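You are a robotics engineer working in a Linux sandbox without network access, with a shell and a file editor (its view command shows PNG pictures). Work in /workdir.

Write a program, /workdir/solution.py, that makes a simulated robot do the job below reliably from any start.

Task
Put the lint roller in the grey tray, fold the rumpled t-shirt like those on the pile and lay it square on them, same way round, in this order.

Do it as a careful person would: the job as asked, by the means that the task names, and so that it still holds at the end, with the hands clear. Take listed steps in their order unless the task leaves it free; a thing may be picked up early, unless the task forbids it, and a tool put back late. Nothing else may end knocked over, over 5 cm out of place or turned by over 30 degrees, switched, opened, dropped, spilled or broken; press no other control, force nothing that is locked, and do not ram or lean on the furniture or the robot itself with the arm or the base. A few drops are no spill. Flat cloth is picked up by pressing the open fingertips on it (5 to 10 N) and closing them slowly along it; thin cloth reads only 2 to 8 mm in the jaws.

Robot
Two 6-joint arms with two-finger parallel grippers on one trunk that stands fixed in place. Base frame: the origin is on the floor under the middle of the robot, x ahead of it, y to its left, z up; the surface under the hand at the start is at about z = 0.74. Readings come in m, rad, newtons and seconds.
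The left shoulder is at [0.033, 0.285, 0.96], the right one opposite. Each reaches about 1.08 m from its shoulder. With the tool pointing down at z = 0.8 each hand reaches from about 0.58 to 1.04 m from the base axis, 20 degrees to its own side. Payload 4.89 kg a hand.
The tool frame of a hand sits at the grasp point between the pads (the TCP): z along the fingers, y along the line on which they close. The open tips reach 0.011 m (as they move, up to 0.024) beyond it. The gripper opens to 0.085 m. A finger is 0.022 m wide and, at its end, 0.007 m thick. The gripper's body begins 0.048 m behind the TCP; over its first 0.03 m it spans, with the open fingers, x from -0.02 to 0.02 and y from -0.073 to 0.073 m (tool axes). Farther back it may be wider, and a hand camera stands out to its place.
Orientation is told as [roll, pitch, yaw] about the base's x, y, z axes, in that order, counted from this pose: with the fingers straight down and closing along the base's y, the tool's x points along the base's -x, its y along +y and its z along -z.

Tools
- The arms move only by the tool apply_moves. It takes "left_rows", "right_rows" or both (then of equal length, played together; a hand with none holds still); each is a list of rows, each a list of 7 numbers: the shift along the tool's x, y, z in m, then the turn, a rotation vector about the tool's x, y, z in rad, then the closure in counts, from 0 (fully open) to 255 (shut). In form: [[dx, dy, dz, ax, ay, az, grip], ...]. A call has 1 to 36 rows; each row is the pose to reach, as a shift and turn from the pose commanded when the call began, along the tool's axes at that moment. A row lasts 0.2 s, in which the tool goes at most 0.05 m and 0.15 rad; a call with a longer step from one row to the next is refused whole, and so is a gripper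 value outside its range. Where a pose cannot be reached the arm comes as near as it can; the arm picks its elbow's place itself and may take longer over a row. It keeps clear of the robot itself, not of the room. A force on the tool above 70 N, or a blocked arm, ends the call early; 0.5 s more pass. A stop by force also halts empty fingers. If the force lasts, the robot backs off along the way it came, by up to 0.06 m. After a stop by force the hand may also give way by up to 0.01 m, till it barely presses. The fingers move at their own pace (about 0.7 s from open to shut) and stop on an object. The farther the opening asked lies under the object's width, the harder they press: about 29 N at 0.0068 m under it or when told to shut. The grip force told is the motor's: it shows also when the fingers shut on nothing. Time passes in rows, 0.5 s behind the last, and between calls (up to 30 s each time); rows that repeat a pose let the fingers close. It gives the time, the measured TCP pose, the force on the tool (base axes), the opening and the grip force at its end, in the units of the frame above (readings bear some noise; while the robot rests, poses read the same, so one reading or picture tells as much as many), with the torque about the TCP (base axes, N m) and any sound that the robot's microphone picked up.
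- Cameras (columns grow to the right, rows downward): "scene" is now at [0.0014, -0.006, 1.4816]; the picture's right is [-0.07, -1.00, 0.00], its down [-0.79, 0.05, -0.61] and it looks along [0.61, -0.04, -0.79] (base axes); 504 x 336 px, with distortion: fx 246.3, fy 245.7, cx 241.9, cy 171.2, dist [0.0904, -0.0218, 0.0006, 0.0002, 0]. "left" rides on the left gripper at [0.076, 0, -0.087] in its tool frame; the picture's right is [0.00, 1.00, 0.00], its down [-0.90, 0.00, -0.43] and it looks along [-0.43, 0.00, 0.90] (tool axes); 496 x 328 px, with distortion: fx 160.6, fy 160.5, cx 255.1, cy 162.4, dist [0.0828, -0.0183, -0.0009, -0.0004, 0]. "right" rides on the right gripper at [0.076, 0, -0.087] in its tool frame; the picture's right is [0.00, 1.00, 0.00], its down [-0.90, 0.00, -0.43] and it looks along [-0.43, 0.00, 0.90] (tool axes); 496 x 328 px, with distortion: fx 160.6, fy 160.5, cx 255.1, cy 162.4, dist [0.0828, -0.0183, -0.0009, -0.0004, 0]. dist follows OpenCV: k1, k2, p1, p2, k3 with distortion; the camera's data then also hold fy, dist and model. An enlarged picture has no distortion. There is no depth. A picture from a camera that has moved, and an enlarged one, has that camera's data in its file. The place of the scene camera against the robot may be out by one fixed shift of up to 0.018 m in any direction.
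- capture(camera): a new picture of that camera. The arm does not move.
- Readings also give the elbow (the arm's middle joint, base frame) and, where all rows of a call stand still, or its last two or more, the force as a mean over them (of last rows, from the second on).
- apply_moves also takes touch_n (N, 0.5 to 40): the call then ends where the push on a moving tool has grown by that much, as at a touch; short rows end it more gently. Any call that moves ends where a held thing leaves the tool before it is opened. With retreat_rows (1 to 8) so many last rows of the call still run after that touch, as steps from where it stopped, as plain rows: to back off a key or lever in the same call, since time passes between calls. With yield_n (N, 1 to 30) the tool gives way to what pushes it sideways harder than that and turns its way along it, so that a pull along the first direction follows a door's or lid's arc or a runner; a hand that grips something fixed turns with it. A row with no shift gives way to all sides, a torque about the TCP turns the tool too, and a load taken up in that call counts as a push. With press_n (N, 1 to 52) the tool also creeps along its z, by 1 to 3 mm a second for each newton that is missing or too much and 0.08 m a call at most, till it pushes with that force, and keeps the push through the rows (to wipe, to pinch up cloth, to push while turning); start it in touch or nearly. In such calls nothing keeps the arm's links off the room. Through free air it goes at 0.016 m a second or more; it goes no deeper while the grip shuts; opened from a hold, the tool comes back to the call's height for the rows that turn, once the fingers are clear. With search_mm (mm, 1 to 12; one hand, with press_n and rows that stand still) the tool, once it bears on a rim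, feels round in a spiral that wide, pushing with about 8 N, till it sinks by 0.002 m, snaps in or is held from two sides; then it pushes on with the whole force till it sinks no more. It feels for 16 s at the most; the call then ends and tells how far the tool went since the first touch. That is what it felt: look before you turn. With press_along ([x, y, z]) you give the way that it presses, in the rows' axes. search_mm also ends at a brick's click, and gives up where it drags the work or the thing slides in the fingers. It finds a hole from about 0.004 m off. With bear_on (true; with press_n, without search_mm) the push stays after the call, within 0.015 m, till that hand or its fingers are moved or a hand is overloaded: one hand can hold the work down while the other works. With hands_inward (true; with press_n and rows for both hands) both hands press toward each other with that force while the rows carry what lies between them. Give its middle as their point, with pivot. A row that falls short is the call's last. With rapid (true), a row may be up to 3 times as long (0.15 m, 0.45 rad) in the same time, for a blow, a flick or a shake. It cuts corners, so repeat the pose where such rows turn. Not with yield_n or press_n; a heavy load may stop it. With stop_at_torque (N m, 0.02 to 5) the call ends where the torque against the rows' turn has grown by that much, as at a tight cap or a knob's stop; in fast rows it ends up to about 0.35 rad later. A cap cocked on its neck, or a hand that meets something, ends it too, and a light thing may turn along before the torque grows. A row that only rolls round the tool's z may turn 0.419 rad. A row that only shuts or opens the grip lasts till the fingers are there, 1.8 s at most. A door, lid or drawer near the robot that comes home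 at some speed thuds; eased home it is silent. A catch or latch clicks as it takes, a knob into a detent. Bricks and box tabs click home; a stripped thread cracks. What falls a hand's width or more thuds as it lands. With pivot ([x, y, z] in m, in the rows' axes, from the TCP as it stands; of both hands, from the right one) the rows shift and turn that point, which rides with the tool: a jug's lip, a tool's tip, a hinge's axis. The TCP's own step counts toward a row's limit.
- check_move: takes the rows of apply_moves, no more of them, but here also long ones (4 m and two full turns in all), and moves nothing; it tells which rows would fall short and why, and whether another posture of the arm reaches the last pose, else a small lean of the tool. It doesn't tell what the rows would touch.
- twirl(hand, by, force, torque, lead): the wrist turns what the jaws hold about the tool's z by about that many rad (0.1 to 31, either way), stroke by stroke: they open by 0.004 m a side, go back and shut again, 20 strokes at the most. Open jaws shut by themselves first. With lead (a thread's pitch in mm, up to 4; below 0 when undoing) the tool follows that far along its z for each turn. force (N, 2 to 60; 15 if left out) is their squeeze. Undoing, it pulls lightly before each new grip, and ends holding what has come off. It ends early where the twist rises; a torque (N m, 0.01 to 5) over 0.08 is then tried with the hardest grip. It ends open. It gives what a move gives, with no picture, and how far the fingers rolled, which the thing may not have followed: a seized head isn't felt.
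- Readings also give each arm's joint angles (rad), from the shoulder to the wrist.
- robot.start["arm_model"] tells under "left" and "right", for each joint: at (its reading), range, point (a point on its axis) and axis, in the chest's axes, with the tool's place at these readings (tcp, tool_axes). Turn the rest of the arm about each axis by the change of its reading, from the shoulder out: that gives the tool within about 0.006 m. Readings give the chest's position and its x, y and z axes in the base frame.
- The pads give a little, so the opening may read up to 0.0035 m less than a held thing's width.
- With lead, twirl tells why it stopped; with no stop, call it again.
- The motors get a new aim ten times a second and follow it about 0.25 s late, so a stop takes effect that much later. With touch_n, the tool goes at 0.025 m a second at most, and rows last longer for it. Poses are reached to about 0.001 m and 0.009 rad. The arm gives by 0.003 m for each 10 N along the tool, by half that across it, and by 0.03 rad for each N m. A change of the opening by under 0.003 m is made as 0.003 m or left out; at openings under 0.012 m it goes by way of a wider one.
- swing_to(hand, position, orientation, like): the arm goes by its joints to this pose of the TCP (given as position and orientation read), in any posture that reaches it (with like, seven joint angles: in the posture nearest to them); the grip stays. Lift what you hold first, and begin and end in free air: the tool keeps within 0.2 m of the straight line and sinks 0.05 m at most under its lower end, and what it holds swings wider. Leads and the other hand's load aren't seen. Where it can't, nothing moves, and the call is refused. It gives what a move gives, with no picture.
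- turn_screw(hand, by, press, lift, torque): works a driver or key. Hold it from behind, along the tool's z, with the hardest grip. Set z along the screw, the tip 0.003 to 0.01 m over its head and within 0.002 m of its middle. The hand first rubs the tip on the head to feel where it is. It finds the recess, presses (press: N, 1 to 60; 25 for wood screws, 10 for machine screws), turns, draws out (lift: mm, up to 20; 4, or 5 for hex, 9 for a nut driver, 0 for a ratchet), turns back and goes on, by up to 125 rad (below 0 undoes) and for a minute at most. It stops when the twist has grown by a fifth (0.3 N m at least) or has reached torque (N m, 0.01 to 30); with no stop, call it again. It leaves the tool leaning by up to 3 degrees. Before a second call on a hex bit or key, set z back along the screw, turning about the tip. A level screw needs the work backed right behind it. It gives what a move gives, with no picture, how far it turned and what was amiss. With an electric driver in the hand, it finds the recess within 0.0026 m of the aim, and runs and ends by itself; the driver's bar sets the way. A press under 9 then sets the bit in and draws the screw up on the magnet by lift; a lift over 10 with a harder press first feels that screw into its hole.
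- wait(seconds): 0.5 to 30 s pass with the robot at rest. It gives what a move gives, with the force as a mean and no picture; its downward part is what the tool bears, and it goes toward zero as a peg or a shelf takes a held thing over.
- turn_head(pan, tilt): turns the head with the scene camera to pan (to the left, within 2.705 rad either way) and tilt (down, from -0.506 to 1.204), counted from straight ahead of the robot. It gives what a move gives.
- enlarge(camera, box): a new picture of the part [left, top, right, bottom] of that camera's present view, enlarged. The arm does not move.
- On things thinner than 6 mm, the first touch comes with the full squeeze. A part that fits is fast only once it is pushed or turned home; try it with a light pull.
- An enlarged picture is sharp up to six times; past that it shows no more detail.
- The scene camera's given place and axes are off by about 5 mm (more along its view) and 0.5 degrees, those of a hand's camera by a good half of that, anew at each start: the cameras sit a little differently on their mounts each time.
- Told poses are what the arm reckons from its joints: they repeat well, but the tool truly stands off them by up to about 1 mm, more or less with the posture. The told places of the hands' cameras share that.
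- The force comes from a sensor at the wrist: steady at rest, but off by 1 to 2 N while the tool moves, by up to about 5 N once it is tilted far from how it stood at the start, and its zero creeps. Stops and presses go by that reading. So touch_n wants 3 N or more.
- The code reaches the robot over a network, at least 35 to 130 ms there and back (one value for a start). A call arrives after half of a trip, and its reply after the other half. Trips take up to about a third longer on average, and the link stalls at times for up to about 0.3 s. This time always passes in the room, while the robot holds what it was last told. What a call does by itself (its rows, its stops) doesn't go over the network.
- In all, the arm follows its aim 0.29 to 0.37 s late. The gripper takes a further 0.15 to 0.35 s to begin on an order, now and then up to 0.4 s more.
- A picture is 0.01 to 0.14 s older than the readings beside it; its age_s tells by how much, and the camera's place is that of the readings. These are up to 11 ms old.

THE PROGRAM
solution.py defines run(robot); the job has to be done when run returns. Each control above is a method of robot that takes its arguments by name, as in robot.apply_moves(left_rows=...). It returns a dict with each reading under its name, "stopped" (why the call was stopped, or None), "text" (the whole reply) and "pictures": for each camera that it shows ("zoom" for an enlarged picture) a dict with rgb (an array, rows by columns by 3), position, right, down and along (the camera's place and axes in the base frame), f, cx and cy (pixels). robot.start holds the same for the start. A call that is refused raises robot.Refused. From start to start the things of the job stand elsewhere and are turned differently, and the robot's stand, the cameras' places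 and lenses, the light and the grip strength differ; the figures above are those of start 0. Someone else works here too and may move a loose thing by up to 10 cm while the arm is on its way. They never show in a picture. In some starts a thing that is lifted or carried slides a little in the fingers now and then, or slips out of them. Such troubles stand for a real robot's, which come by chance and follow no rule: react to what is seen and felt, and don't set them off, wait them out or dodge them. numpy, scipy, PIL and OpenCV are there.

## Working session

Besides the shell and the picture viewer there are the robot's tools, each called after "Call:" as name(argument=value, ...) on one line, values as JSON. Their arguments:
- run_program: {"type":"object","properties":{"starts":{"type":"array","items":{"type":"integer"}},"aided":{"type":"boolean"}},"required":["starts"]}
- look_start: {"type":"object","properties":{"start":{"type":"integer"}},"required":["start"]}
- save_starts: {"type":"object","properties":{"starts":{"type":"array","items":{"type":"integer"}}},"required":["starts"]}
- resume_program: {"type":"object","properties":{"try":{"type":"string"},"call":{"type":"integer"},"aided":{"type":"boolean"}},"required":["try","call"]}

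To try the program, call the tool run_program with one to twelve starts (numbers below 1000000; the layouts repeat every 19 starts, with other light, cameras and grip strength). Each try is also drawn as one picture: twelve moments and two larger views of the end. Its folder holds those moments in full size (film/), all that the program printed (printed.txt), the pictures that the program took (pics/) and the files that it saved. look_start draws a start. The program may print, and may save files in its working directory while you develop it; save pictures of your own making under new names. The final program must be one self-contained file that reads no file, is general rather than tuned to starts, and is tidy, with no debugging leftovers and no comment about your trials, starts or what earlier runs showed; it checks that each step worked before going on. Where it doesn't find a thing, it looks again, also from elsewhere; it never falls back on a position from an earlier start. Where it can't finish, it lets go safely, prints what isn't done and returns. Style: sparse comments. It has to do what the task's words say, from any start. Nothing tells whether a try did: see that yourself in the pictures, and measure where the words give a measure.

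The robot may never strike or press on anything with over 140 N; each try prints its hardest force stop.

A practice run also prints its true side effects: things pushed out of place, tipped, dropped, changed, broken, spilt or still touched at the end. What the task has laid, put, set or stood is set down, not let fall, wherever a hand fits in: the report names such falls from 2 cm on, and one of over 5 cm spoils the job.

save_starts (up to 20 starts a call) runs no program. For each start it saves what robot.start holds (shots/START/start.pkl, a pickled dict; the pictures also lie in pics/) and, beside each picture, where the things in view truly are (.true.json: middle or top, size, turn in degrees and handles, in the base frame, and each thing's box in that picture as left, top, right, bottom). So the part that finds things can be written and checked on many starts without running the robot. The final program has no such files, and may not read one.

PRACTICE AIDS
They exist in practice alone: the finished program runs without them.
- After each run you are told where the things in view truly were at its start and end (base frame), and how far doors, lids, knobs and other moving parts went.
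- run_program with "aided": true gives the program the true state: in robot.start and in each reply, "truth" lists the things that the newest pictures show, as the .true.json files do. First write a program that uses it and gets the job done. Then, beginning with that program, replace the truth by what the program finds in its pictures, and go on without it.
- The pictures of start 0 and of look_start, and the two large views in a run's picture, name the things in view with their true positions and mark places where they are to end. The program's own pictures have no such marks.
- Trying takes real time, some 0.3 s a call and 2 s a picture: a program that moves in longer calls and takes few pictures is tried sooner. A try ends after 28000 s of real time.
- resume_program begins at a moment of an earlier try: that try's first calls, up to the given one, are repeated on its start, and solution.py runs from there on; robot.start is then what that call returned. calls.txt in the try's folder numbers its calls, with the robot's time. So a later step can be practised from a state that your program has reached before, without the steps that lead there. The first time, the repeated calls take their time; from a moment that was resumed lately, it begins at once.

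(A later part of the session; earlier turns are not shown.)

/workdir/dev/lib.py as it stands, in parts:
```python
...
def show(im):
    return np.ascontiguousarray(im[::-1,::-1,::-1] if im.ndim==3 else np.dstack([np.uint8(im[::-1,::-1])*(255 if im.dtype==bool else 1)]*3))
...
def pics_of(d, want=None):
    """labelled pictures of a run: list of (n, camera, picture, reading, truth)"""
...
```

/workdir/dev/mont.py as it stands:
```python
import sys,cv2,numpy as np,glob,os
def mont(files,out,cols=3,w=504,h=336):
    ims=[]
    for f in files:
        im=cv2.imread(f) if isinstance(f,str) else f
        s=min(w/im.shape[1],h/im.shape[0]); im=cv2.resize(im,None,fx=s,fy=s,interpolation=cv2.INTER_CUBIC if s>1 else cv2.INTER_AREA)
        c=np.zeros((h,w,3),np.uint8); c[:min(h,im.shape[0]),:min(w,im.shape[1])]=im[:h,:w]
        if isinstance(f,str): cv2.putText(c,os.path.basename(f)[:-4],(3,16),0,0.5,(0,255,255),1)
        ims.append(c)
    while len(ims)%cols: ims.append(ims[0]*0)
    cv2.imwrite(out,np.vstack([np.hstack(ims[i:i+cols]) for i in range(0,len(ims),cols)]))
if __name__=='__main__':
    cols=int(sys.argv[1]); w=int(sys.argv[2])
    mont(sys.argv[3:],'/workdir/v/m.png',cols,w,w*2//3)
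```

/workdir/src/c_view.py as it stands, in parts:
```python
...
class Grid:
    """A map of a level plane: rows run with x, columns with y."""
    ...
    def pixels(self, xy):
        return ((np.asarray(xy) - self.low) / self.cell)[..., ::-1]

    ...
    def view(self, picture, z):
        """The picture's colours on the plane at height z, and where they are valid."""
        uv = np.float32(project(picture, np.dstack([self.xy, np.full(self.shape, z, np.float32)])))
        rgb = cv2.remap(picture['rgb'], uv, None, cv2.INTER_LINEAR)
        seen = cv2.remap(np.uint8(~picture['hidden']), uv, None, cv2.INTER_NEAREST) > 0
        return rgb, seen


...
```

```bash
cd /workdir; for s in 0 1 3 7 9 12 14 18; do echo "== $s"; grep -E "^#|!!|Trouble|stopped" runs/006_start$s/log.txt | cut -c1-220 | grep -v "felt\|as was asked"; done
```

```text
== 0
# pile [0.607 -0.581] 0.336 0.272 -1.933 0.779 True
# roller [0.688 -0.335] -161.1 None
# roller gap 0.028
# tray [0.536 0.194] 0.297 0.132 0.000
# tray gap 0.004
# gap -0.439 0.299 table [0.340 1.108 -0.850 0.446]
# truth [[0.360 -0.061 0.742] [0.496 -0.086 0.741] [0.410 -0.182 0.743] [0.426 -0.026 0.741]] [0.636 -0.114 0.749] 0.130 0.881
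# pinch {left:[[0.377 -0.067] 8.700 7.600 6.400]}
# gap 0.003 [-2.000 -0.400 1.000]
# hang [0.549 -0.069 1.640] [[0.562 -0.089 1.626] [0.554 -0.116 1.205] [0.458 -0.006 0.954] [0.518 -0.108 1.556]] [0.545 -0.099 1.229]
# truth [[0.543 0.330 1.121] [0.563 0.194 0.775] [0.491 0.014 0.748] [0.501 0.301 1.044]] [0.526 0.205 0.772] 0.150 1.139
# pinch {right:[[0.511 0.016] 3.600 2.200 4.000]}
# stretch 0.720 [0.150 -2.850 0.000] 3.600 4.000
# hang2 [[0.373 0.289 1.272] [0.437 0.002 0.930] [0.364 -0.429 1.275] [0.372 0.195 1.283]] [0.410 -0.099 1.176]
# truth [[1.006 0.280 0.742] [0.661 0.002 0.752] [0.978 -0.438 0.764] [1.034 0.173 0.741]] [0.891 -0.120 0.742] 0.400 0.799
# pinch {left:[[0.681 -0.001] 4.200 2.900 6.800]}
# pinch {right:[[0.976 -0.418] 6.700 5.500 6.400]}
# stretch 0.460 [0.200 0.050 -0.150] 2.800 5.600
# stretch 0.480 [-0.150 -0.250 -0.200] 2.800 5.600
# stretch 0.500 [0.050 -0.200 -0.250] 2.800 5.600
# stretch 0.520 [0.400 -1.250 -0.500] 2.800 5.600
# stretch 0.540 [-0.350 -1.950 -0.150] 2.800 6.000
# stretch 0.560 [-0.150 -3.200 -0.600] 2.800 6.000
# hang3 [[0.378 0.242 1.026] [0.364 0.208 1.489] [0.382 -0.350 1.474] [0.387 -0.130 0.856]] [0.392 -0.343 1.143]
# truth [[0.532 0.259 0.757] [0.892 0.178 0.771] [0.976 -0.338 0.761] [0.394 -0.187 0.741]] [0.677 -0.400 0.742] 0.880 0.775
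# end real 1012 cpu 1.973
== 1
# pile [0.864 -0.691] 0.292 0.273 -2.028 0.780 False
# roller [0.815 -0.417] 6.712 [[0.830 -0.418] 6.469 0.229 0.053]
# roller gap 0.025
# tray [0.781 0.131] 0.300 0.150 0.000
# tray gap 0.004
# gap -0.549 0.236 table [0.562 1.378 -0.904 0.392]
# truth [[0.601 -0.076 0.742] [0.731 -0.124 0.741] [0.630 -0.203 0.743] [0.673 -0.052 0.741]] [0.865 -0.174 0.749] 0.130 0.881
# pinch {left:[[0.617 -0.084] 8.100 4.900 6.400]}
42 apply16 r234 t67.2 L[0.598 -0.131 1.403] F[0.8 0.9 -0.8] o0.0 stopped in row 10 (left hand): the held thing left the tool; the commanded pose is now the measured 
# CRASH Traceback (most recent call last):
    raise Trouble(self.now['stopped'] or 'a move fell short')
<run_path>.Trouble: stopped in row 10 (left hand): the held thing left the tool; the commanded pose is now the measured one
# end real 233.7 cpu 1.343
== 3
# pile [0.640 -0.474] 0.336 0.273 -5.331 0.778 True
# roller [0.688 -0.214] 8.722 [[0.694 -0.220] 8.363 0.248 0.054]
# roller gap 0.026
# tray [0.581 0.347] 0.303 0.126 0.000
# tray gap 0.004
# gap -0.322 0.452 table [0.394 1.132 -0.688 0.596]
# truth [[0.415 0.104 0.742] [0.543 0.050 0.741] [0.439 -0.025 0.743] [0.488 0.124 0.741]] [0.674 -0.006 0.749] 0.130 0.881
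# pinch {left:[[0.431 0.095] 8.400 5.500 6.800]}
33 apply16 r215 t56.2 L[0.505 0.079 1.403] F[-0.2 1.8 0.2] o0.0 stopped in row 10 (left hand): the held thing left the tool; the commanded pose is now the measured 
# CRASH Traceback (most recent call last):
    raise Trouble(self.now['stopped'] or 'a move fell short')
<run_path>.Trouble: stopped in row 10 (left hand): the held thing left the tool; the commanded pose is now the measured one
# end real 214.9 cpu 0.976
== 7
# pile [0.666 -0.487] 0.340 0.276 9.082 0.779 True
# roller [0.591 -0.210] -22.05 [[0.610 -0.220] -22.83 0.231 0.053]
# roller gap 0.025
17 apply5 r28 t19.7 L[0.572 -0.207 0.965] F[0.0 0.3 -0.6] o0.0 stopped in row 5 (left hand): the held thing left the tool; the commanded pose is now the measured o
# CRASH Traceback (most recent call last):
    raise Trouble(self.now['stopped'] or 'a move fell short')
<run_path>.Trouble: stopped in row 5 (left hand): the held thing left the tool; the commanded pose is now the measured one
# end real 27.68 cpu 0.724
== 9
# pile [0.636 -0.084] 0.338 0.274 1.582 0.779 True
# roller [0.544 0.242] -4.628 [[0.562 0.237] -5.362 0.236 0.054]
# roller gap 0.000
# tray [0.592 0.742] 0.300 0.135 0.000
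# tray gap 0.004
# gap 0.058 0.847 table [0.394 1.162 -0.298 0.992]
# truth [[0.425 0.468 0.742] [0.563 0.458 0.741] [0.488 0.353 0.743] [0.488 0.510 0.741]] [0.705 0.445 0.749] 0.130 0.881
# pinch {left:[[0.443 0.464] 10.9 8.900 8.400]}
36 apply16 r188 t56.1 L[0.427 0.467 0.903] F[-0.3 0.2 -0.4] o0.0 stopped in row 4 (left hand): the held thing left the tool; the commanded pose is now the measured o
# CRASH Traceback (most recent call last):
    raise Trouble(self.now['stopped'] or 'a move fell short')
<run_path>.Trouble: stopped in row 4 (left hand): the held thing left the tool; the commanded pose is now the measured one
# end real 188.4 cpu 1.037
== 12
# pile [0.646 -0.593] 0.335 0.271 1.770 0.779 True
# roller [0.746 -0.322] -7.417 [[0.754 -0.321] -7.650 0.241 0.052]
# roller gap 0.026
17 apply5 r28 t18.0 R[0.714 -0.315 0.966] F[0.4 -0.1 -0.9] o0.0 stopped in row 5 (right hand): the held thing left the tool; the commanded pose is now the measured 
# CRASH Traceback (most recent call last):
    raise Trouble(self.now['stopped'] or 'a move fell short')
<run_path>.Trouble: stopped in row 5 (right hand): the held thing left the tool; the commanded pose is now the measured one
# end real 27.97 cpu 0.679
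== 14
# pile [0.691 -0.607] 0.336 0.272 1.837 0.779 True
# roller [0.851 -0.270] -14.83 [[0.860 -0.274] -15.55 0.230 0.052]
# roller gap 0.025
17 apply5 r27 t17.7 R[0.822 -0.263 0.965] F[-0.7 -0.1 0.3] o0.0 stopped in row 5 (right hand): the held thing left the tool; the commanded pose is now the measured 
# CRASH Traceback (most recent call last):
    raise Trouble(self.now['stopped'] or 'a move fell short')
<run_path>.Trouble: stopped in row 5 (right hand): the held thing left the tool; the commanded pose is now the measured one
# end real 27.34 cpu 0.708
== 18
# pile [0.687 -0.539] 0.337 0.273 5.720 0.779 True
# roller [0.675 -0.252] -167.9 None
# roller gap 0.028
# tray [0.637 0.296] 0.300 0.126 0.000
# tray gap 0.004
# gap -0.387 0.401 table [0.442 1.210 -0.742 0.542]
# truth [[0.490 0.053 0.742] [0.626 0.028 0.741] [0.539 -0.068 0.743] [0.556 0.088 0.741]] [0.766 0.000 0.749] 0.130 0.869
# pinch {left:[[0.507 0.048] 10.3 8.100 8.000]}
33 apply16 r212 t55.8 L[0.494 0.050 0.939] F[0.0 0.7 -0.2] o0.0 stopped in row 4 (left hand): the held thing left the tool; the commanded pose is now the measured o
# CRASH Traceback (most recent call last):
    raise Trouble(self.now['stopped'] or 'a move fell short')
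<run_path>.Trouble: stopped in row 4 (left hand): the held thing left the tool; the commanded pose is now the measured one
# end real 212.5 cpu 0.958
```

View /workdir/runs/006_start0/film.png

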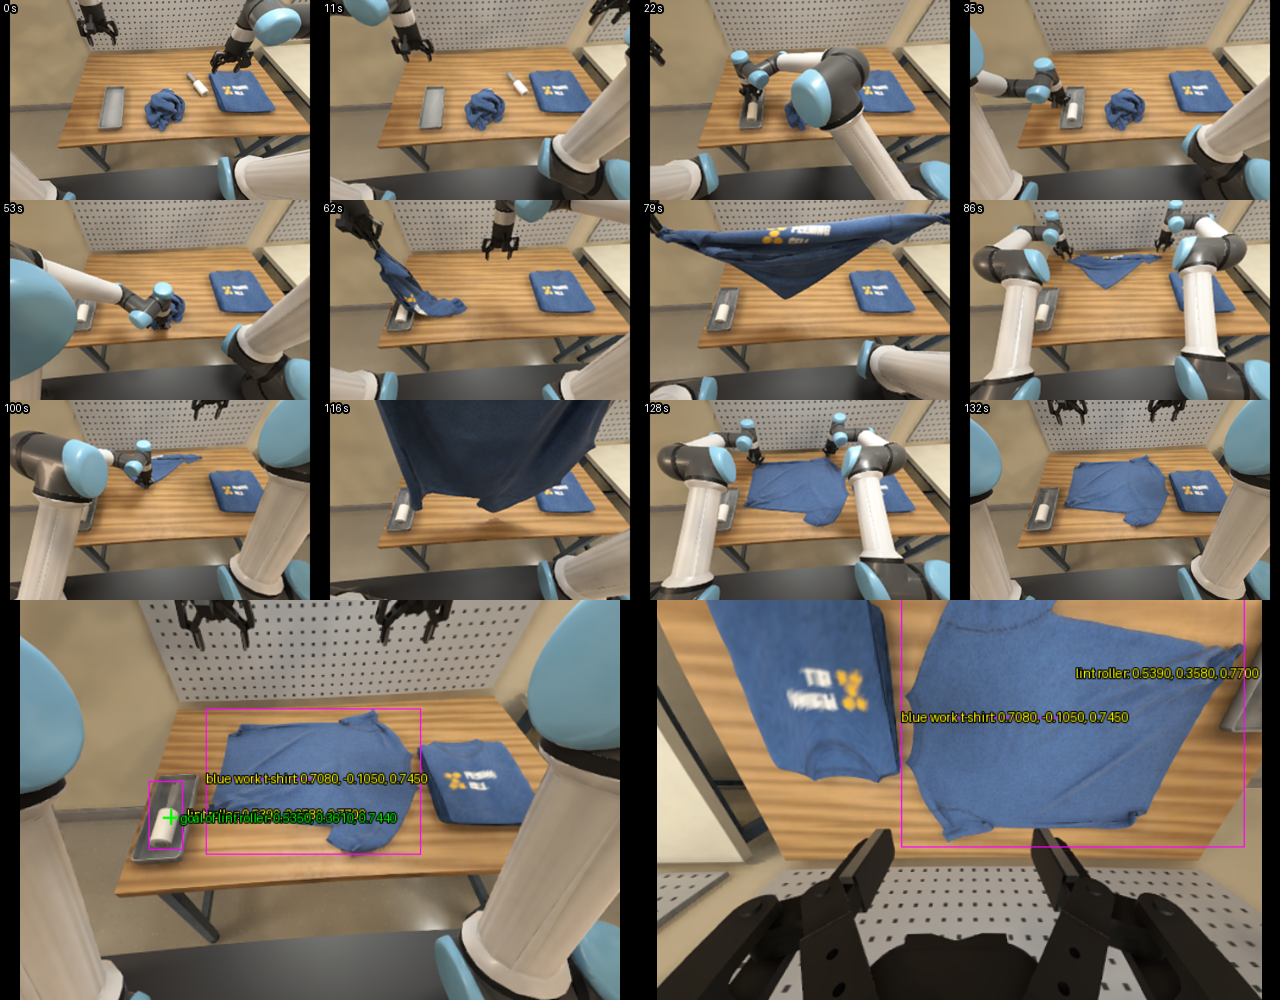

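```bash
cd /workdir && for s in 0 1 3 4 6 9 18; do echo "== $s"; grep -A5 -B3 -m1 "^# pinch" runs/006_start$s/log.txt | grep -v "truth\|CRASH\|File\|_run" | cut -c1-150; done; for s in 4 6; do grep "^# \(pinch\|stretch\|hang\|truth\)" runs/006_start$s/log.txt | cut -c1-170; done; ls runs/006_start12/film; python3 dev/mont.py 4 400 runs/006_start12/film/*; cp v/m.png v/m1.png;  python3 dev/mont.py 4 400 runs/006_start3/film/*
```

```text
== 0
30 apply4 r63 t42.9 L[0.377 -0.066 0.934] F[0.0 0.1 0.1] o39.6 
31 apply6 r74 t44.9 L[0.378 -0.067 0.767] F[-0.6 0.2 8.7] o40.0 
32 apply8 r188 t52.7 L[0.378 -0.067 0.768] F[2.5 1.0 7.6] o6.4 
# pinch {left:[[0.377 -0.067] 8.700 7.600 6.400]}
33 apply16 r238 t56.6 L[0.549 -0.069 1.640] F[-2.0 -0.4 1.0] o3.2 
# gap 0.003 [-2.000 -0.400 1.000]
# hang [0.549 -0.069 1.640] [[0.562 -0.089 1.626] [0.554 -0.116 1.205] [0.458 -0.006 0.954] [0.518 -0.108 1.556]] [0.545 -0.099 1.229]
35 apply17 r297 t61.9 L[0.550 0.330 1.150] F[-0.3 -0.3 -0.3] o3.2 R[0.550 -0.151 1.071] F[-0.3 -0.3 0.3] o85.2 
== 1
39 apply3 r78 t54.3 L[0.616 -0.085 0.934] F[0.2 0.4 0.4] o40.5 
40 apply6 r88 t56.2 L[0.617 -0.085 0.767] F[0.0 1.7 8.1] o40.7 
41 apply8 r190 t64.5 L[0.617 -0.085 0.769] F[1.7 1.3 4.9] o6.4 
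# pinch {left:[[0.617 -0.084] 8.100 4.900 6.400]}
42 apply16 r234 t67.2 L[0.598 -0.131 1.403] F[0.8 0.9 -0.8] o0.0 stopped in row 10 (left hand): the held thing left the tool; the commanded pose is no
         ~~~~^^^^^^^^^^^^^^
== 3
30 apply3 r62 t43.3 L[0.430 0.095 0.935] F[-0.1 0.4 0.1] o40.3 
31 apply6 r71 t45.3 L[0.431 0.095 0.766] F[-1.4 1.3 8.4] o41.0 
32 apply8 r174 t53.4 L[0.431 0.095 0.768] F[0.8 -0.5 5.5] o6.8 
# pinch {left:[[0.431 0.095] 8.400 5.500 6.800]}
33 apply16 r215 t56.2 L[0.505 0.079 1.403] F[-0.2 1.8 0.2] o0.0 stopped in row 10 (left hand): the held thing left the tool; the commanded pose is now
         ~~~~^^^^^^^^^^^^^^
== 4
30 apply3 r64 t48.1 L[0.428 0.035 0.934] F[-0.2 0.0 0.3] o40.5 
31 apply6 r74 t50.1 L[0.429 0.035 0.766] F[-1.3 1.3 9.5] o40.8 
32 apply8 r111 t53.0 L[0.429 0.035 0.768] F[0.6 0.8 6.2] o3.6 
# pinch {left:[[0.427 0.036] 9.500 6.200 3.600]}
33 apply16 r162 t57.0 L[0.550 0.006 1.640] F[0.1 -0.8 -1.8] o3.3 
# gap 0.003 [0.100 -0.800 -1.800]
# hang [0.550 0.006 1.640] [[0.559 -0.012 1.620] [0.550 -0.077 1.240] [0.518 0.040 0.947] [0.516 -0.012 1.552]] [0.543 -0.019 1.231]
35 apply17 r222 t62.2 L[0.550 0.405 1.150] F[-0.7 0.2 -0.6] o3.3 R[0.548 -0.075 1.068] F[0.4 -0.1 0.4] o85.2 
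== 6
30 apply4 r60 t41.9 L[0.294 -0.007 0.933] F[0.6 -0.6 1.4] o40.8 
31 apply6 r76 t44.9 L[0.296 -0.007 0.766] F[0.2 0.5 12.6] o40.4 
32 apply8 r164 t53.2 L[0.296 -0.007 0.768] F[1.7 -1.1 9.0] o6.8 
# pinch {left:[[0.293 -0.006] 12.6 9.000 6.800]}
33 apply18 r225 t57.6 L[0.551 0.000 1.640] F[2.9 -0.2 -3.3] o3.6 
# gap 0.004 [2.900 -0.200 -3.300]
# hang [0.551 0.000 1.640] [[0.558 -0.017 1.622] [0.530 -0.081 1.232] [0.496 0.059 0.940] [0.568 -0.067 1.538]] [0.535 -0.021 1.220]
35 apply17 r272 t62.8 L[0.551 0.401 1.148] F[0.4 -1.7 0.2] o3.6 R[0.549 -0.078 1.069] F[-0.3 -0.5 0.0] o85.2 
== 9
33 apply2 r61 t44.5 L[0.443 0.464 0.935] F[0.3 0.0 -0.3] o40.0 
34 apply6 r70 t46.5 L[0.443 0.464 0.767] F[-1.6 -1.7 10.9] o41.2 
35 apply8 r171 t54.7 L[0.444 0.464 0.769] F[0.9 -2.9 8.9] o8.4 
# pinch {left:[[0.443 0.464] 10.9 8.900 8.400]}
36 apply16 r188 t56.1 L[0.427 0.467 0.903] F[-0.3 0.2 -0.4] o0.0 stopped in row 4 (left hand): the held thing left the tool; the commanded pose is now
         ~~~~^^^^^^^^^^^^^^
== 18
30 apply3 r81 t44.4 L[0.508 0.047 0.934] F[-0.5 0.5 0.3] o40.5 
31 apply6 r90 t46.3 L[0.508 0.047 0.766] F[-0.3 1.3 10.3] o41.3 
32 apply8 r195 t54.4 L[0.508 0.048 0.768] F[1.5 1.3 8.1] o8.0 
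# pinch {left:[[0.507 0.048] 10.3 8.100 8.000]}
33 apply16 r212 t55.8 L[0.494 0.050 0.939] F[0.0 0.7 -0.2] o0.0 stopped in row 4 (left hand): the held thing left the tool; the commanded pose is now 
         ~~~~^^^^^^^^^^^^^^
# truth [[0.410 0.042 0.742] [0.546 0.015 0.741] [0.459 -0.080 0.743] [0.477 0.076 0.741]] [0.686 -0.014 0.749] 0.130 0.881
# pinch {left:[[0.427 0.036] 9.500 6.200 3.600]}
# hang [0.550 0.006 1.640] [[0.559 -0.012 1.620] [0.550 -0.077 1.240] [0.518 0.040 0.947] [0.516 -0.012 1.552]] [0.543 -0.019 1.231]
# truth [[0.539 0.406 1.124] [0.514 0.270 0.797] [0.538 0.112 0.741] [0.510 0.435 1.037]] [0.503 0.325 0.756] 0.150 1.143
# pinch {right:[[0.557 0.106] 6.200 2.800 4.800]}
# stretch 0.720 [-0.200 -2.700 -0.200] 3.300 4.500
# hang2 [[0.368 0.364 1.274] [0.444 0.093 0.979] [0.372 -0.348 1.268] [0.386 0.332 1.186]] [0.358 -0.006 1.118]
# truth [[0.915 0.337 0.771] [0.702 0.082 0.742] [0.946 -0.379 0.748] [0.863 0.288 0.762]] [0.796 -0.044 0.751] 0.360 0.816
# pinch {left:[[0.721 0.077] 5.400 2.900 2.400]}
# pinch {right:[[0.944 -0.359] 7.200 3.900 3.300]}
# stretch 0.460 [0.050 -0.100 -0.150] 2.400 3.300
# stretch 0.480 [0.150 -0.500 -0.050] 2.400 3.300
# stretch 0.500 [0.050 -0.950 -0.100] 2.400 3.300
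# stretch 0.520 [-0.200 -1.150 -0.150] 2.400 3.300
# stretch 0.540 [-0.250 -1.550 -0.200] 2.700 3.300
# stretch 0.560 [-0.250 -2.650 -0.100] 2.700 3.300
# hang3 [[0.367 0.308 1.027] [0.364 0.284 1.489] [0.385 -0.273 1.474] [0.416 -0.130 0.863]] [0.402 -0.279 1.202]
# truth [[0.506 0.270 0.770] [0.874 0.279 0.758] [1.005 -0.255 0.750] [0.437 -0.155 0.744]] [0.736 -0.306 0.743] 0.790 0.781
# truth [[0.275 -0.008 0.742] [0.410 0.022 0.741] [0.369 -0.099 0.743] [0.322 0.051 0.741]] [0.549 0.053 0.749] 0.130 0.881
# pinch {left:[[0.293 -0.006] 12.6 9.000 6.800]}
# hang [0.551 0.000 1.640] [[0.558 -0.017 1.622] [0.530 -0.081 1.232] [0.496 0.059 0.940] [0.568 -0.067 1.538]] [0.535 -0.021 1.220]
# truth [[0.540 0.399 1.123] [0.611 0.255 0.758] [0.541 0.100 0.741] [0.521 0.346 1.041]] [0.513 0.303 0.769] 0.160 1.141
# pinch {right:[[0.553 0.096] 10.9 7.400 7.600]}
# stretch 0.720 [-0.150 -3.200 0.100] 4.000 3.600
# hang2 [[0.369 0.360 1.276] [0.411 0.076 0.963] [0.382 -0.362 1.253] [0.365 0.345 1.193]] [0.347 -0.008 1.122]
# truth [[0.858 0.379 0.788] [0.568 0.093 0.742] [0.834 -0.297 0.741] [0.743 0.357 0.751]] [0.686 0.009 0.746] 0.350 0.793
# pinch {left:[[0.588 0.092] 5.400 3.600 3.600]}
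# pinch {right:[[0.832 -0.277] 9.800 7.200 3.200]}
# stretch 0.460 [-0.150 0.150 0.400] 3.600 3.200
# stretch 0.480 [-0.300 -0.800 -0.100] 3.600 3.200
# stretch 0.500 [-0.300 -0.650 0.400] 3.600 3.200
# stretch 0.520 [-0.550 -1.450 0.050] 3.600 3.200
# stretch 0.540 [-0.050 -2.200 -0.600] 3.600 3.200
# stretch 0.560 [-0.150 -4.250 0.400] 3.600 3.200
# hang3 [[0.383 0.297 1.025] [0.368 0.279 1.476] [0.376 -0.282 1.465] [0.406 -0.107 0.873]] [0.443 -0.248 1.197]
# truth [[0.496 0.311 0.742] [0.808 0.269 0.754] [0.762 -0.238 0.772] [0.374 -0.118 0.741]] [0.605 -0.266 0.744] 0.660 0.789
00_0s.png
01_0s.png
02_5s.png
03_5s.png
04_5s.png
05_11s.png
06_11s.png
07_16s.png
08_16s.png
09_16s.png
10_18s.png
11_18s.png
```

View /workdir/runs/006_start12/film.png

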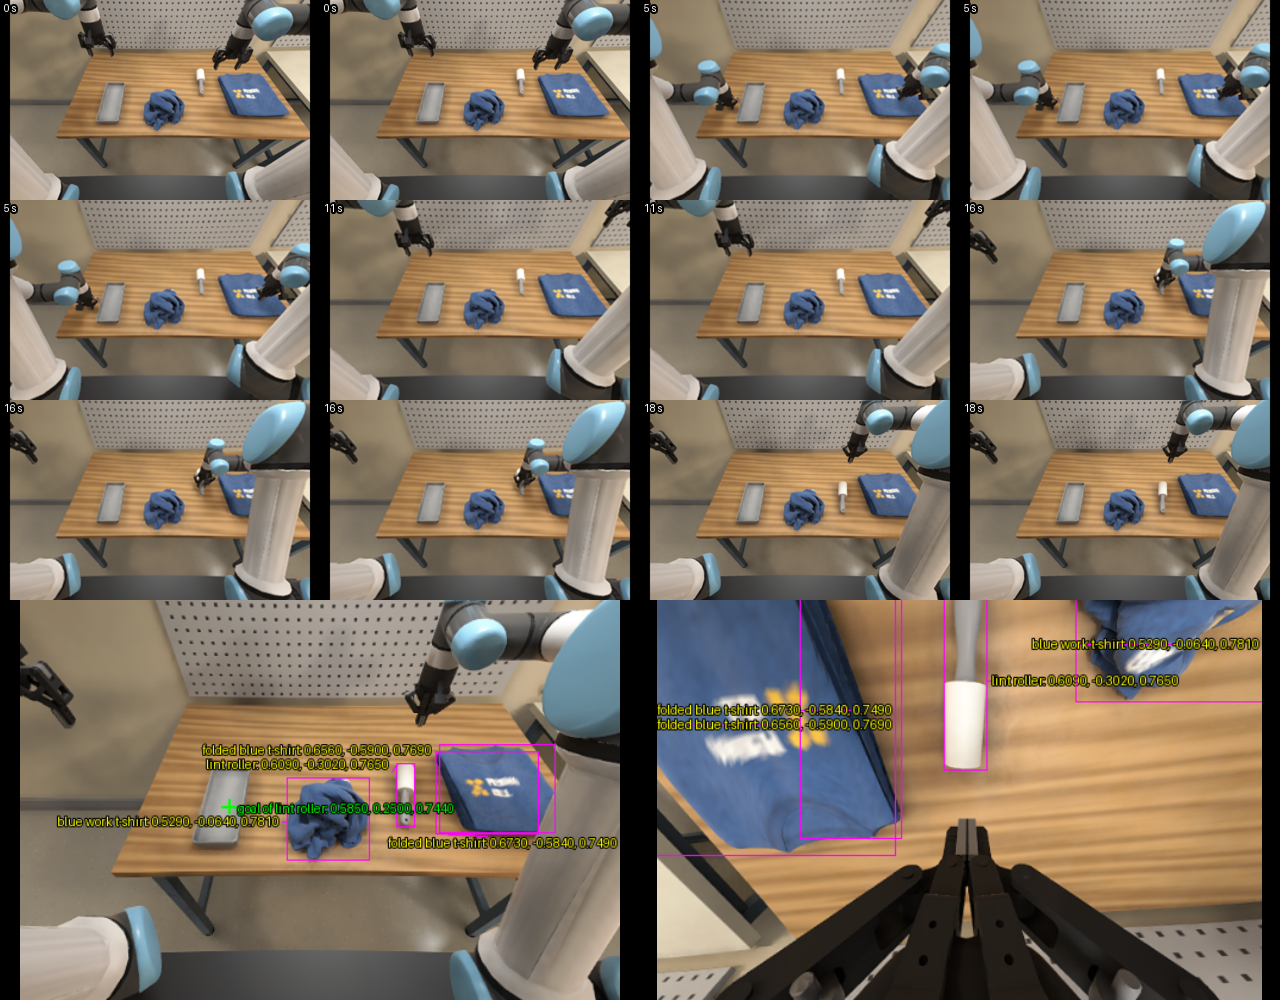

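```bash
cd /workdir && ls runs/006_start0/d*; python3 - <<'E'
import cv2,glob,numpy as np
ims=[]
for s in (0,4,6):
    r=[cv2.imread(glob.glob(f'runs/006_start{s}/d*_{n}.png')[0]) for n in ('diag','flat')]
    ims.append(np.hstack([cv2.resize(i,(690,480),interpolation=cv2.INTER_CUBIC) for i in r]))
cv2.imwrite('v/m.png',np.vstack(ims))
E
```

```text
runs/006_start0/d003_survey.png
runs/006_start0/d010_pile.png
runs/006_start0/d029_heap.png
runs/006_start0/d036_tail.png
runs/006_start0/d047_diag.png
runs/006_start0/d066_flat.png
```

View /workdir/v/m.png

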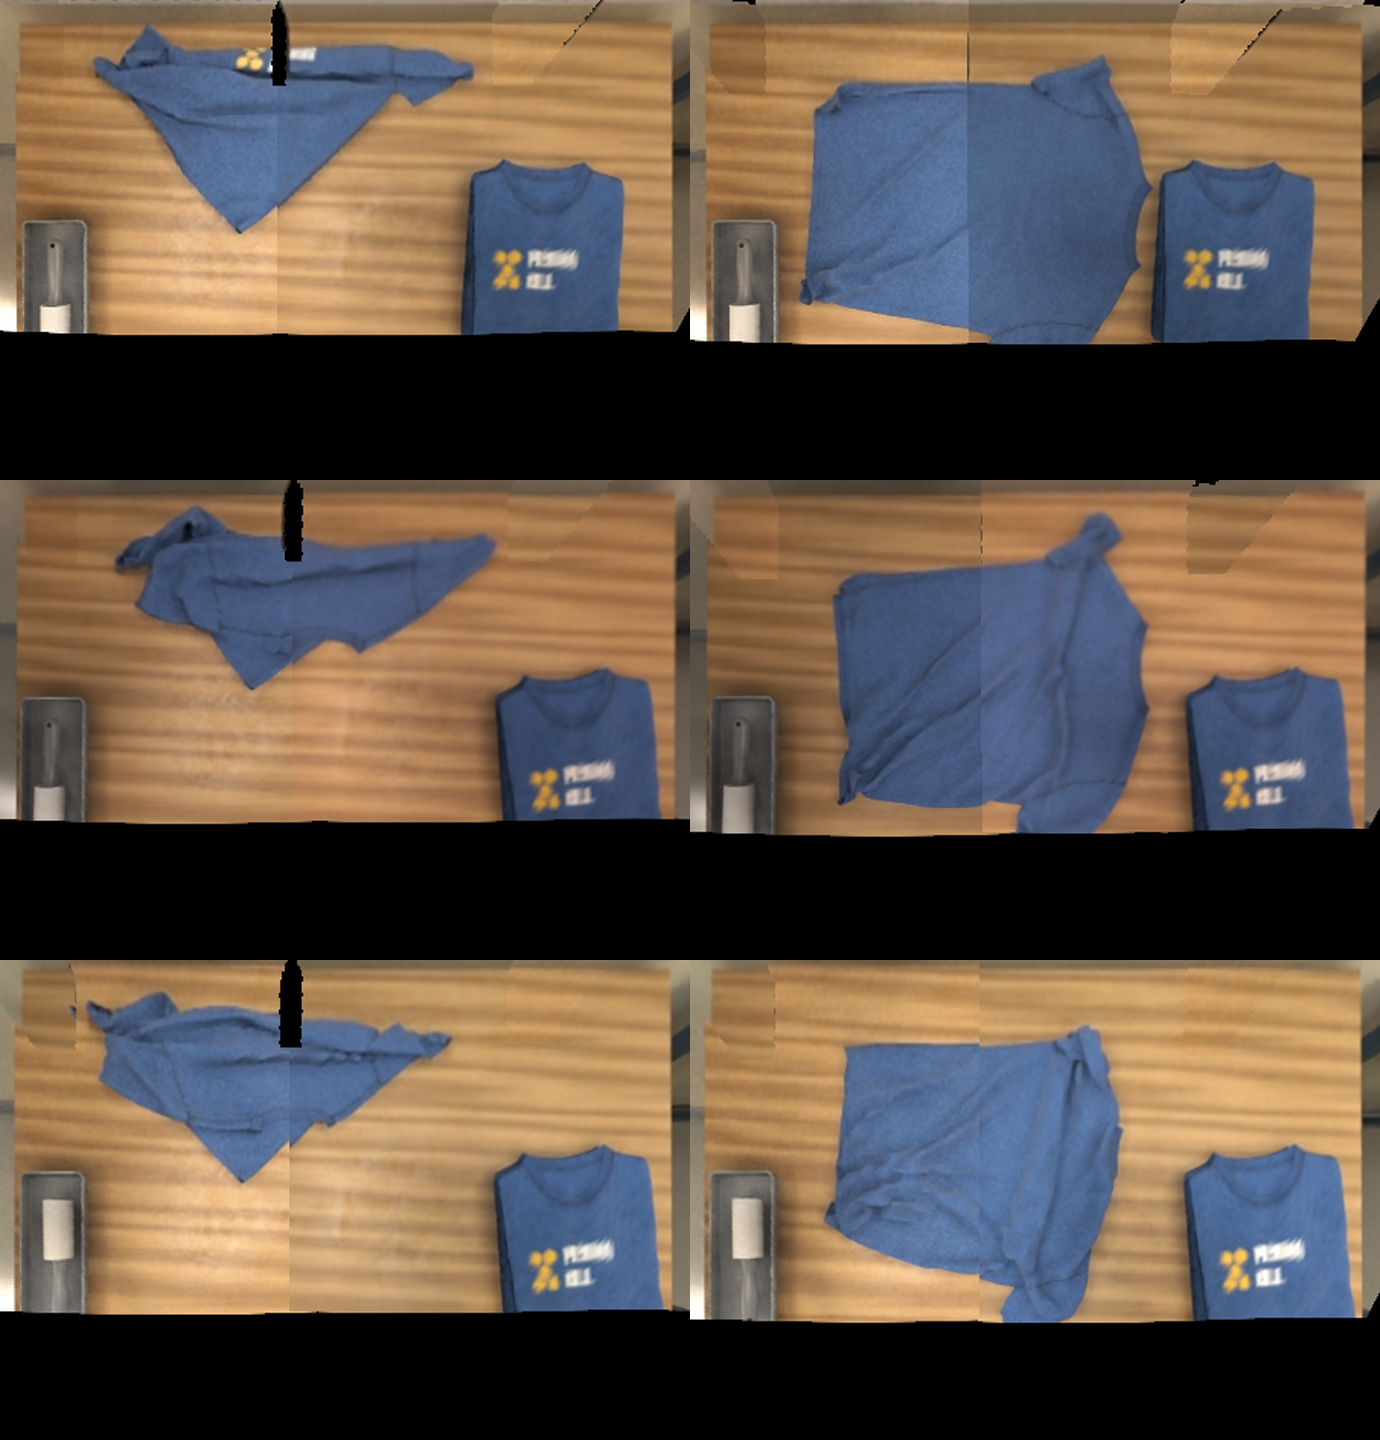

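```bash
cd /workdir && ls runs/006_start0/pics | tr '\n' ' '; cat > dev/t7.py <<'E'
exec(open('/workdir/dev/lib.py').read())
ims=[]
for s in (0,4,6):
    P=[p for p in pics_of(f'runs/006_start{s}',want=(65,66)) if p[0]>0]
    t=P[-1][4] or P[0][4]
    for k,cam in ((0,0),(1,0),(2,1)):
        c=np.array(t['own_corners'][k][:2]); g=Grid(c-.1,c+.1,0.0005)
        ims.append(show(g.view(P[cam][2],0.75)[0]))
mont(ims,'v/m.png',3,400,400)
E
python3 dev/t7.py
```

```text
000_left.json 000_left.png 000_right.json 000_right.png 000_scene.json 000_scene.png 002_left.json 002_left.png 003_right.json 003_right.png 011_right.json 011_right.png 012_zoom.json 012_zoom.png 013_left.json 013_left.png 014_right.json 014_right.png 016_right.json 016_right.png 028_left.json 028_left.png 029_right.json 029_right.png 036_left.json 036_left.png 042_scene.json 042_scene.png 045_right.json 045_right.png 053_scene.json 053_scene.png 058_left.json 058_left.png 059_right.json 059_right.png 077_scene.json 077_scene.png 082_left.json 082_left.png 083_right.json 083_right.png 084_scene.json 084_scene.png 
```

View /workdir/v/m.png

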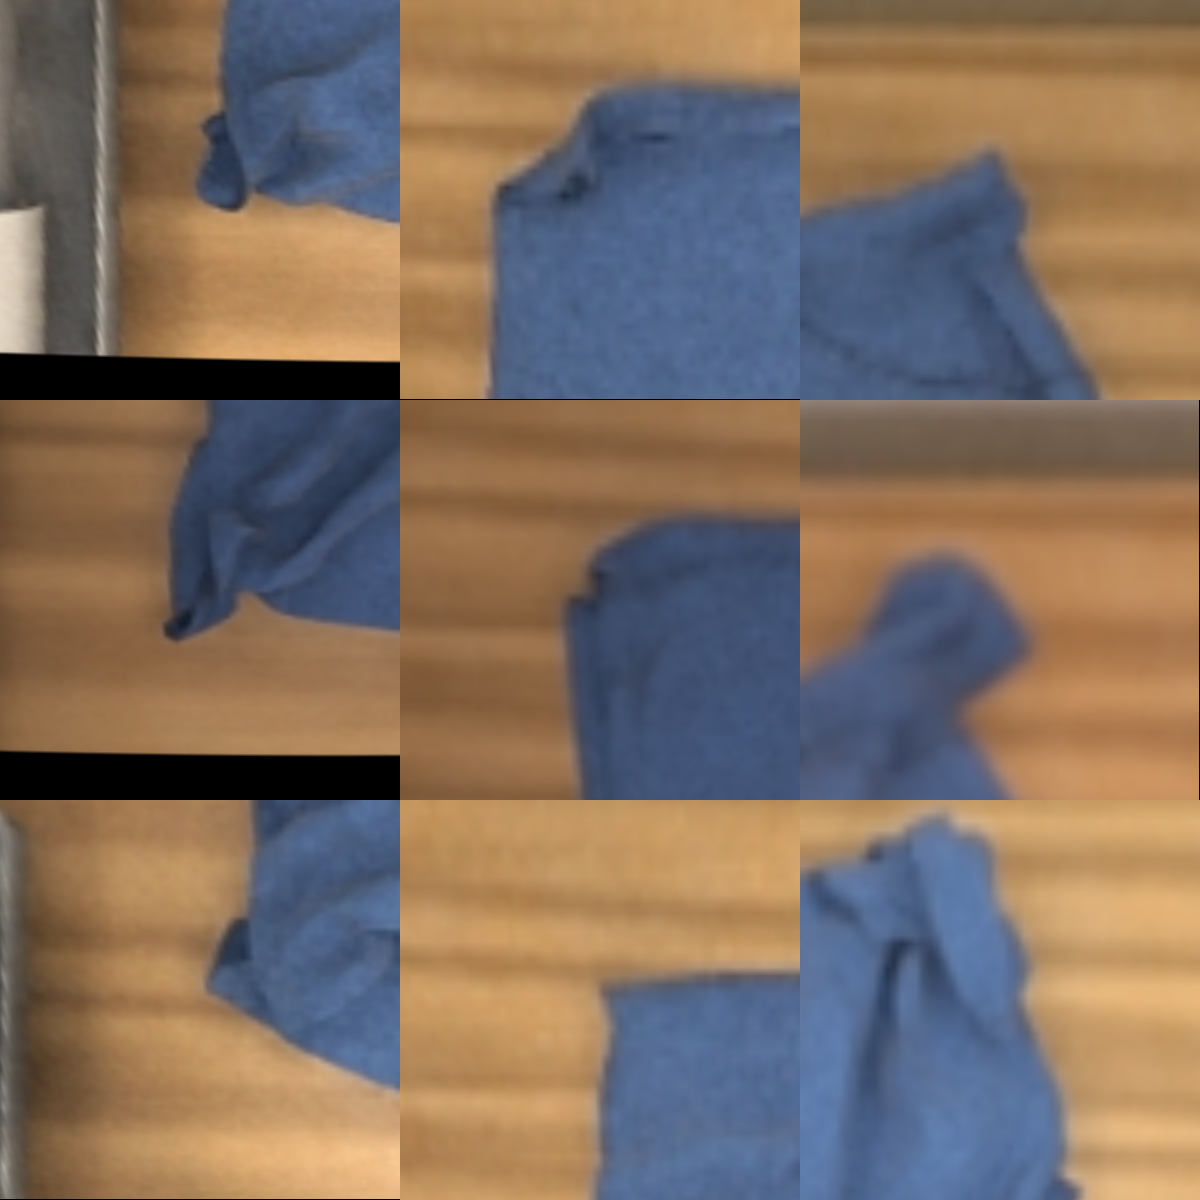

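```bash
cd /workdir && cat > dev/t7.py <<'E'
exec(open('/workdir/dev/lib.py').read())
ims=[]
for s in (0,4,6):
    P=[p for p in pics_of(f'runs/006_start{s}',want=(29,)) if p[0]>0]
    t=P[-1][4]
    c=np.array(t['centre'][:2]); g=Grid(c-.2,c+.2,0.0008)
    im=g.view(P[0][2],0.745)[0].copy()
    for q in t['own_corners']+[t['neck']]: cv2.circle(im,tuple(np.int32(g.pixels(q[:2]))),3,(255,0,0),-1)
    ims.append(show(im))
import glob
for s in (0,3,4):
    f=sorted(glob.glob(f'runs/004_start{s}/pics/*.png')); print(f); ims.append(cv2.imread(f[-1]))
mont(ims,'v/m.png',3,500,500)
E
python3 dev/t7.py | cut -c1-600
```

```text
['runs/004_start0/pics/000_left.png', 'runs/004_start0/pics/000_right.png', 'runs/004_start0/pics/000_scene.png', 'runs/004_start0/pics/006_scene.png', 'runs/004_start0/pics/007_zoom.png', 'runs/004_start0/pics/008_scene.png', 'runs/004_start0/pics/009_zoom.png', 'runs/004_start0/pics/011_scene.png', 'runs/004_start0/pics/012_zoom.png', 'runs/004_start0/pics/014_scene.png', 'runs/004_start0/pics/015_zoom.png']
['runs/004_start3/pics/000_left.png', 'runs/004_start3/pics/000_right.png', 'runs/004_start3/pics/000_scene.png', 'runs/004_start3/pics/006_scene.png', 'runs/004_start3/pics/007_zoom.png', 'runs/004_start3/pics/008_scene.png', 'runs/004_start3/pics/009_zoom.png', 'runs/004_start3/pics/014_scene.png', 'runs/004_start3/pics/015_zoom.png']
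['runs/004_start4/pics/000_left.png', 'runs/004_start4/pics/000_right.png', 'runs/004_start4/pics/000_scene.png', 'runs/004_start4/pics/006_scene.png', 'runs/004_start4/pics/007_zoom.png', 'runs/004_start4/pics/008_scene.png', 'runs/004_start4/pics/009_zoom.png', 'runs/004_start4/pics/014_scene.png', 'runs/004_start4/pics/015_zoom.png']
```

View /workdir/v/m.png

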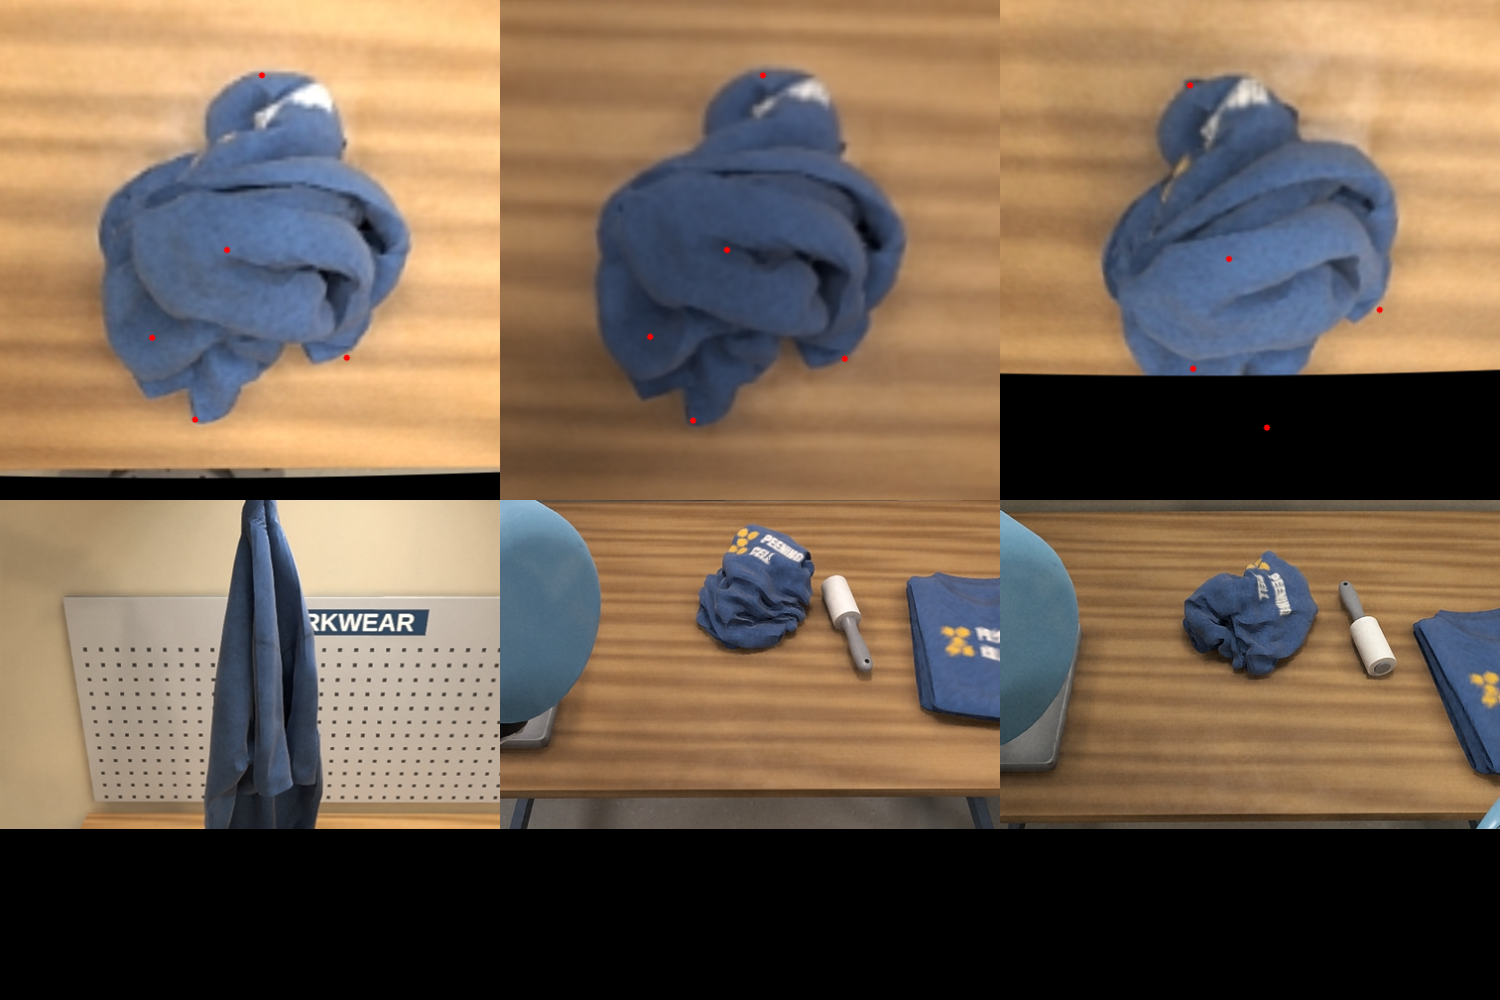

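```bash
cd /workdir && python3 dev/mont.py 3 520 runs/004_start0/pics/00[79]_zoom.png runs/004_start0/pics/012_zoom.png runs/004_start0/pics/01[14]_scene.png runs/004_start4/pics/00[79]_zoom.png runs/004_start3/pics/00[79]_zoom.png; cat dev/e3.py; grep "^#" runs/004_start0/log.txt | cut -c1-250
```

```text
def see(b, P, half, cam='scene'):
    o = b.cap(cam); pic = o['pictures'][cam]
    c = project(pic, P)[0]; H, W = pic['rgb'].shape[:2]
    r = pic['f'] * half / np.linalg.norm(P - pic['position'])
    print(b.n, shirt(o))
    return b.zoom(cam, [max(0, c[0] - 1.5 * r), max(0, c[1] - r), min(W, c[0] + 1.5 * r), min(H, c[1] + r)])
def run(robot):
    b = Bot(robot)
    print('wall', time.time())
    t = shirt(robot.start)
    n = np.array(t['neck']); c = np.array(t['centre']); d = (n - c)[:2]; d /= np.linalg.norm(d); yaw = np.arctan2(d[1], d[0])
    n = np.r_[n[:2] - 0.008 * d, 0]
    var = {0.496: 0, 0.539: 1, 0.546: 2, 0.417: 3}[c[0]]
    R = ori(0, 0, yaw)
    b.go({'left': (n + [0, 0, 0.95], R, 60), 'right': ([0.35, -0.5, 1.05],)}, {'left': (n + [0, 0, 0.765],)}, {'left': (), 'n': 1}, {'left': (None, None, 255)})
    b.go({'left': (n + [0, 0, 0.95],)}, {'left': ([0.6, 0, 1.58], ori(0, -1.0, 0))})
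    b.head(0, 0.4)
    see(b, np.array([0.6, 0, 1.37]), 0.22)
    see(b, np.array([0.6, 0, 1.0]), 0.22)
    y = c[1] - 0.07
    if var == 0:
        for yaw in (0.9, -0.9):
            b.go({'left': ([0.6, 0, 1.55], ori(0, -1.0, yaw))}, {'left': (), 'n': 2})
            see(b, np.array([0.6, 0, 1.34]), 0.22)
    else:
        b.go({'left': ([0.85, y, 1.5], ori(0, -1.3, 0))}, {'left': ([0.8, y, 1.35], ori(0, -1.0, 0))}, {'left': ([0.55, y, 1.0], ori(0, -0.9, 0))}, {'left': ([0.33, y, 0.79], ori(0, -0.6, 0))})
        b.head(0, 0.9)
        b.go({'left': (None, None, 0)}, {'left': ([0.33, y + 0.1, 0.95], ori(0, -0.3, 0))}, {'left': ([0.4, 0.45, 1.1], ori(0, 0, 0))})
        see(b, np.array([0.6, y, 0.75]), 0.3)
    b.save()
    print('wall', time.time())grep: runs/004_start0/log.txt: No such file or directory
```

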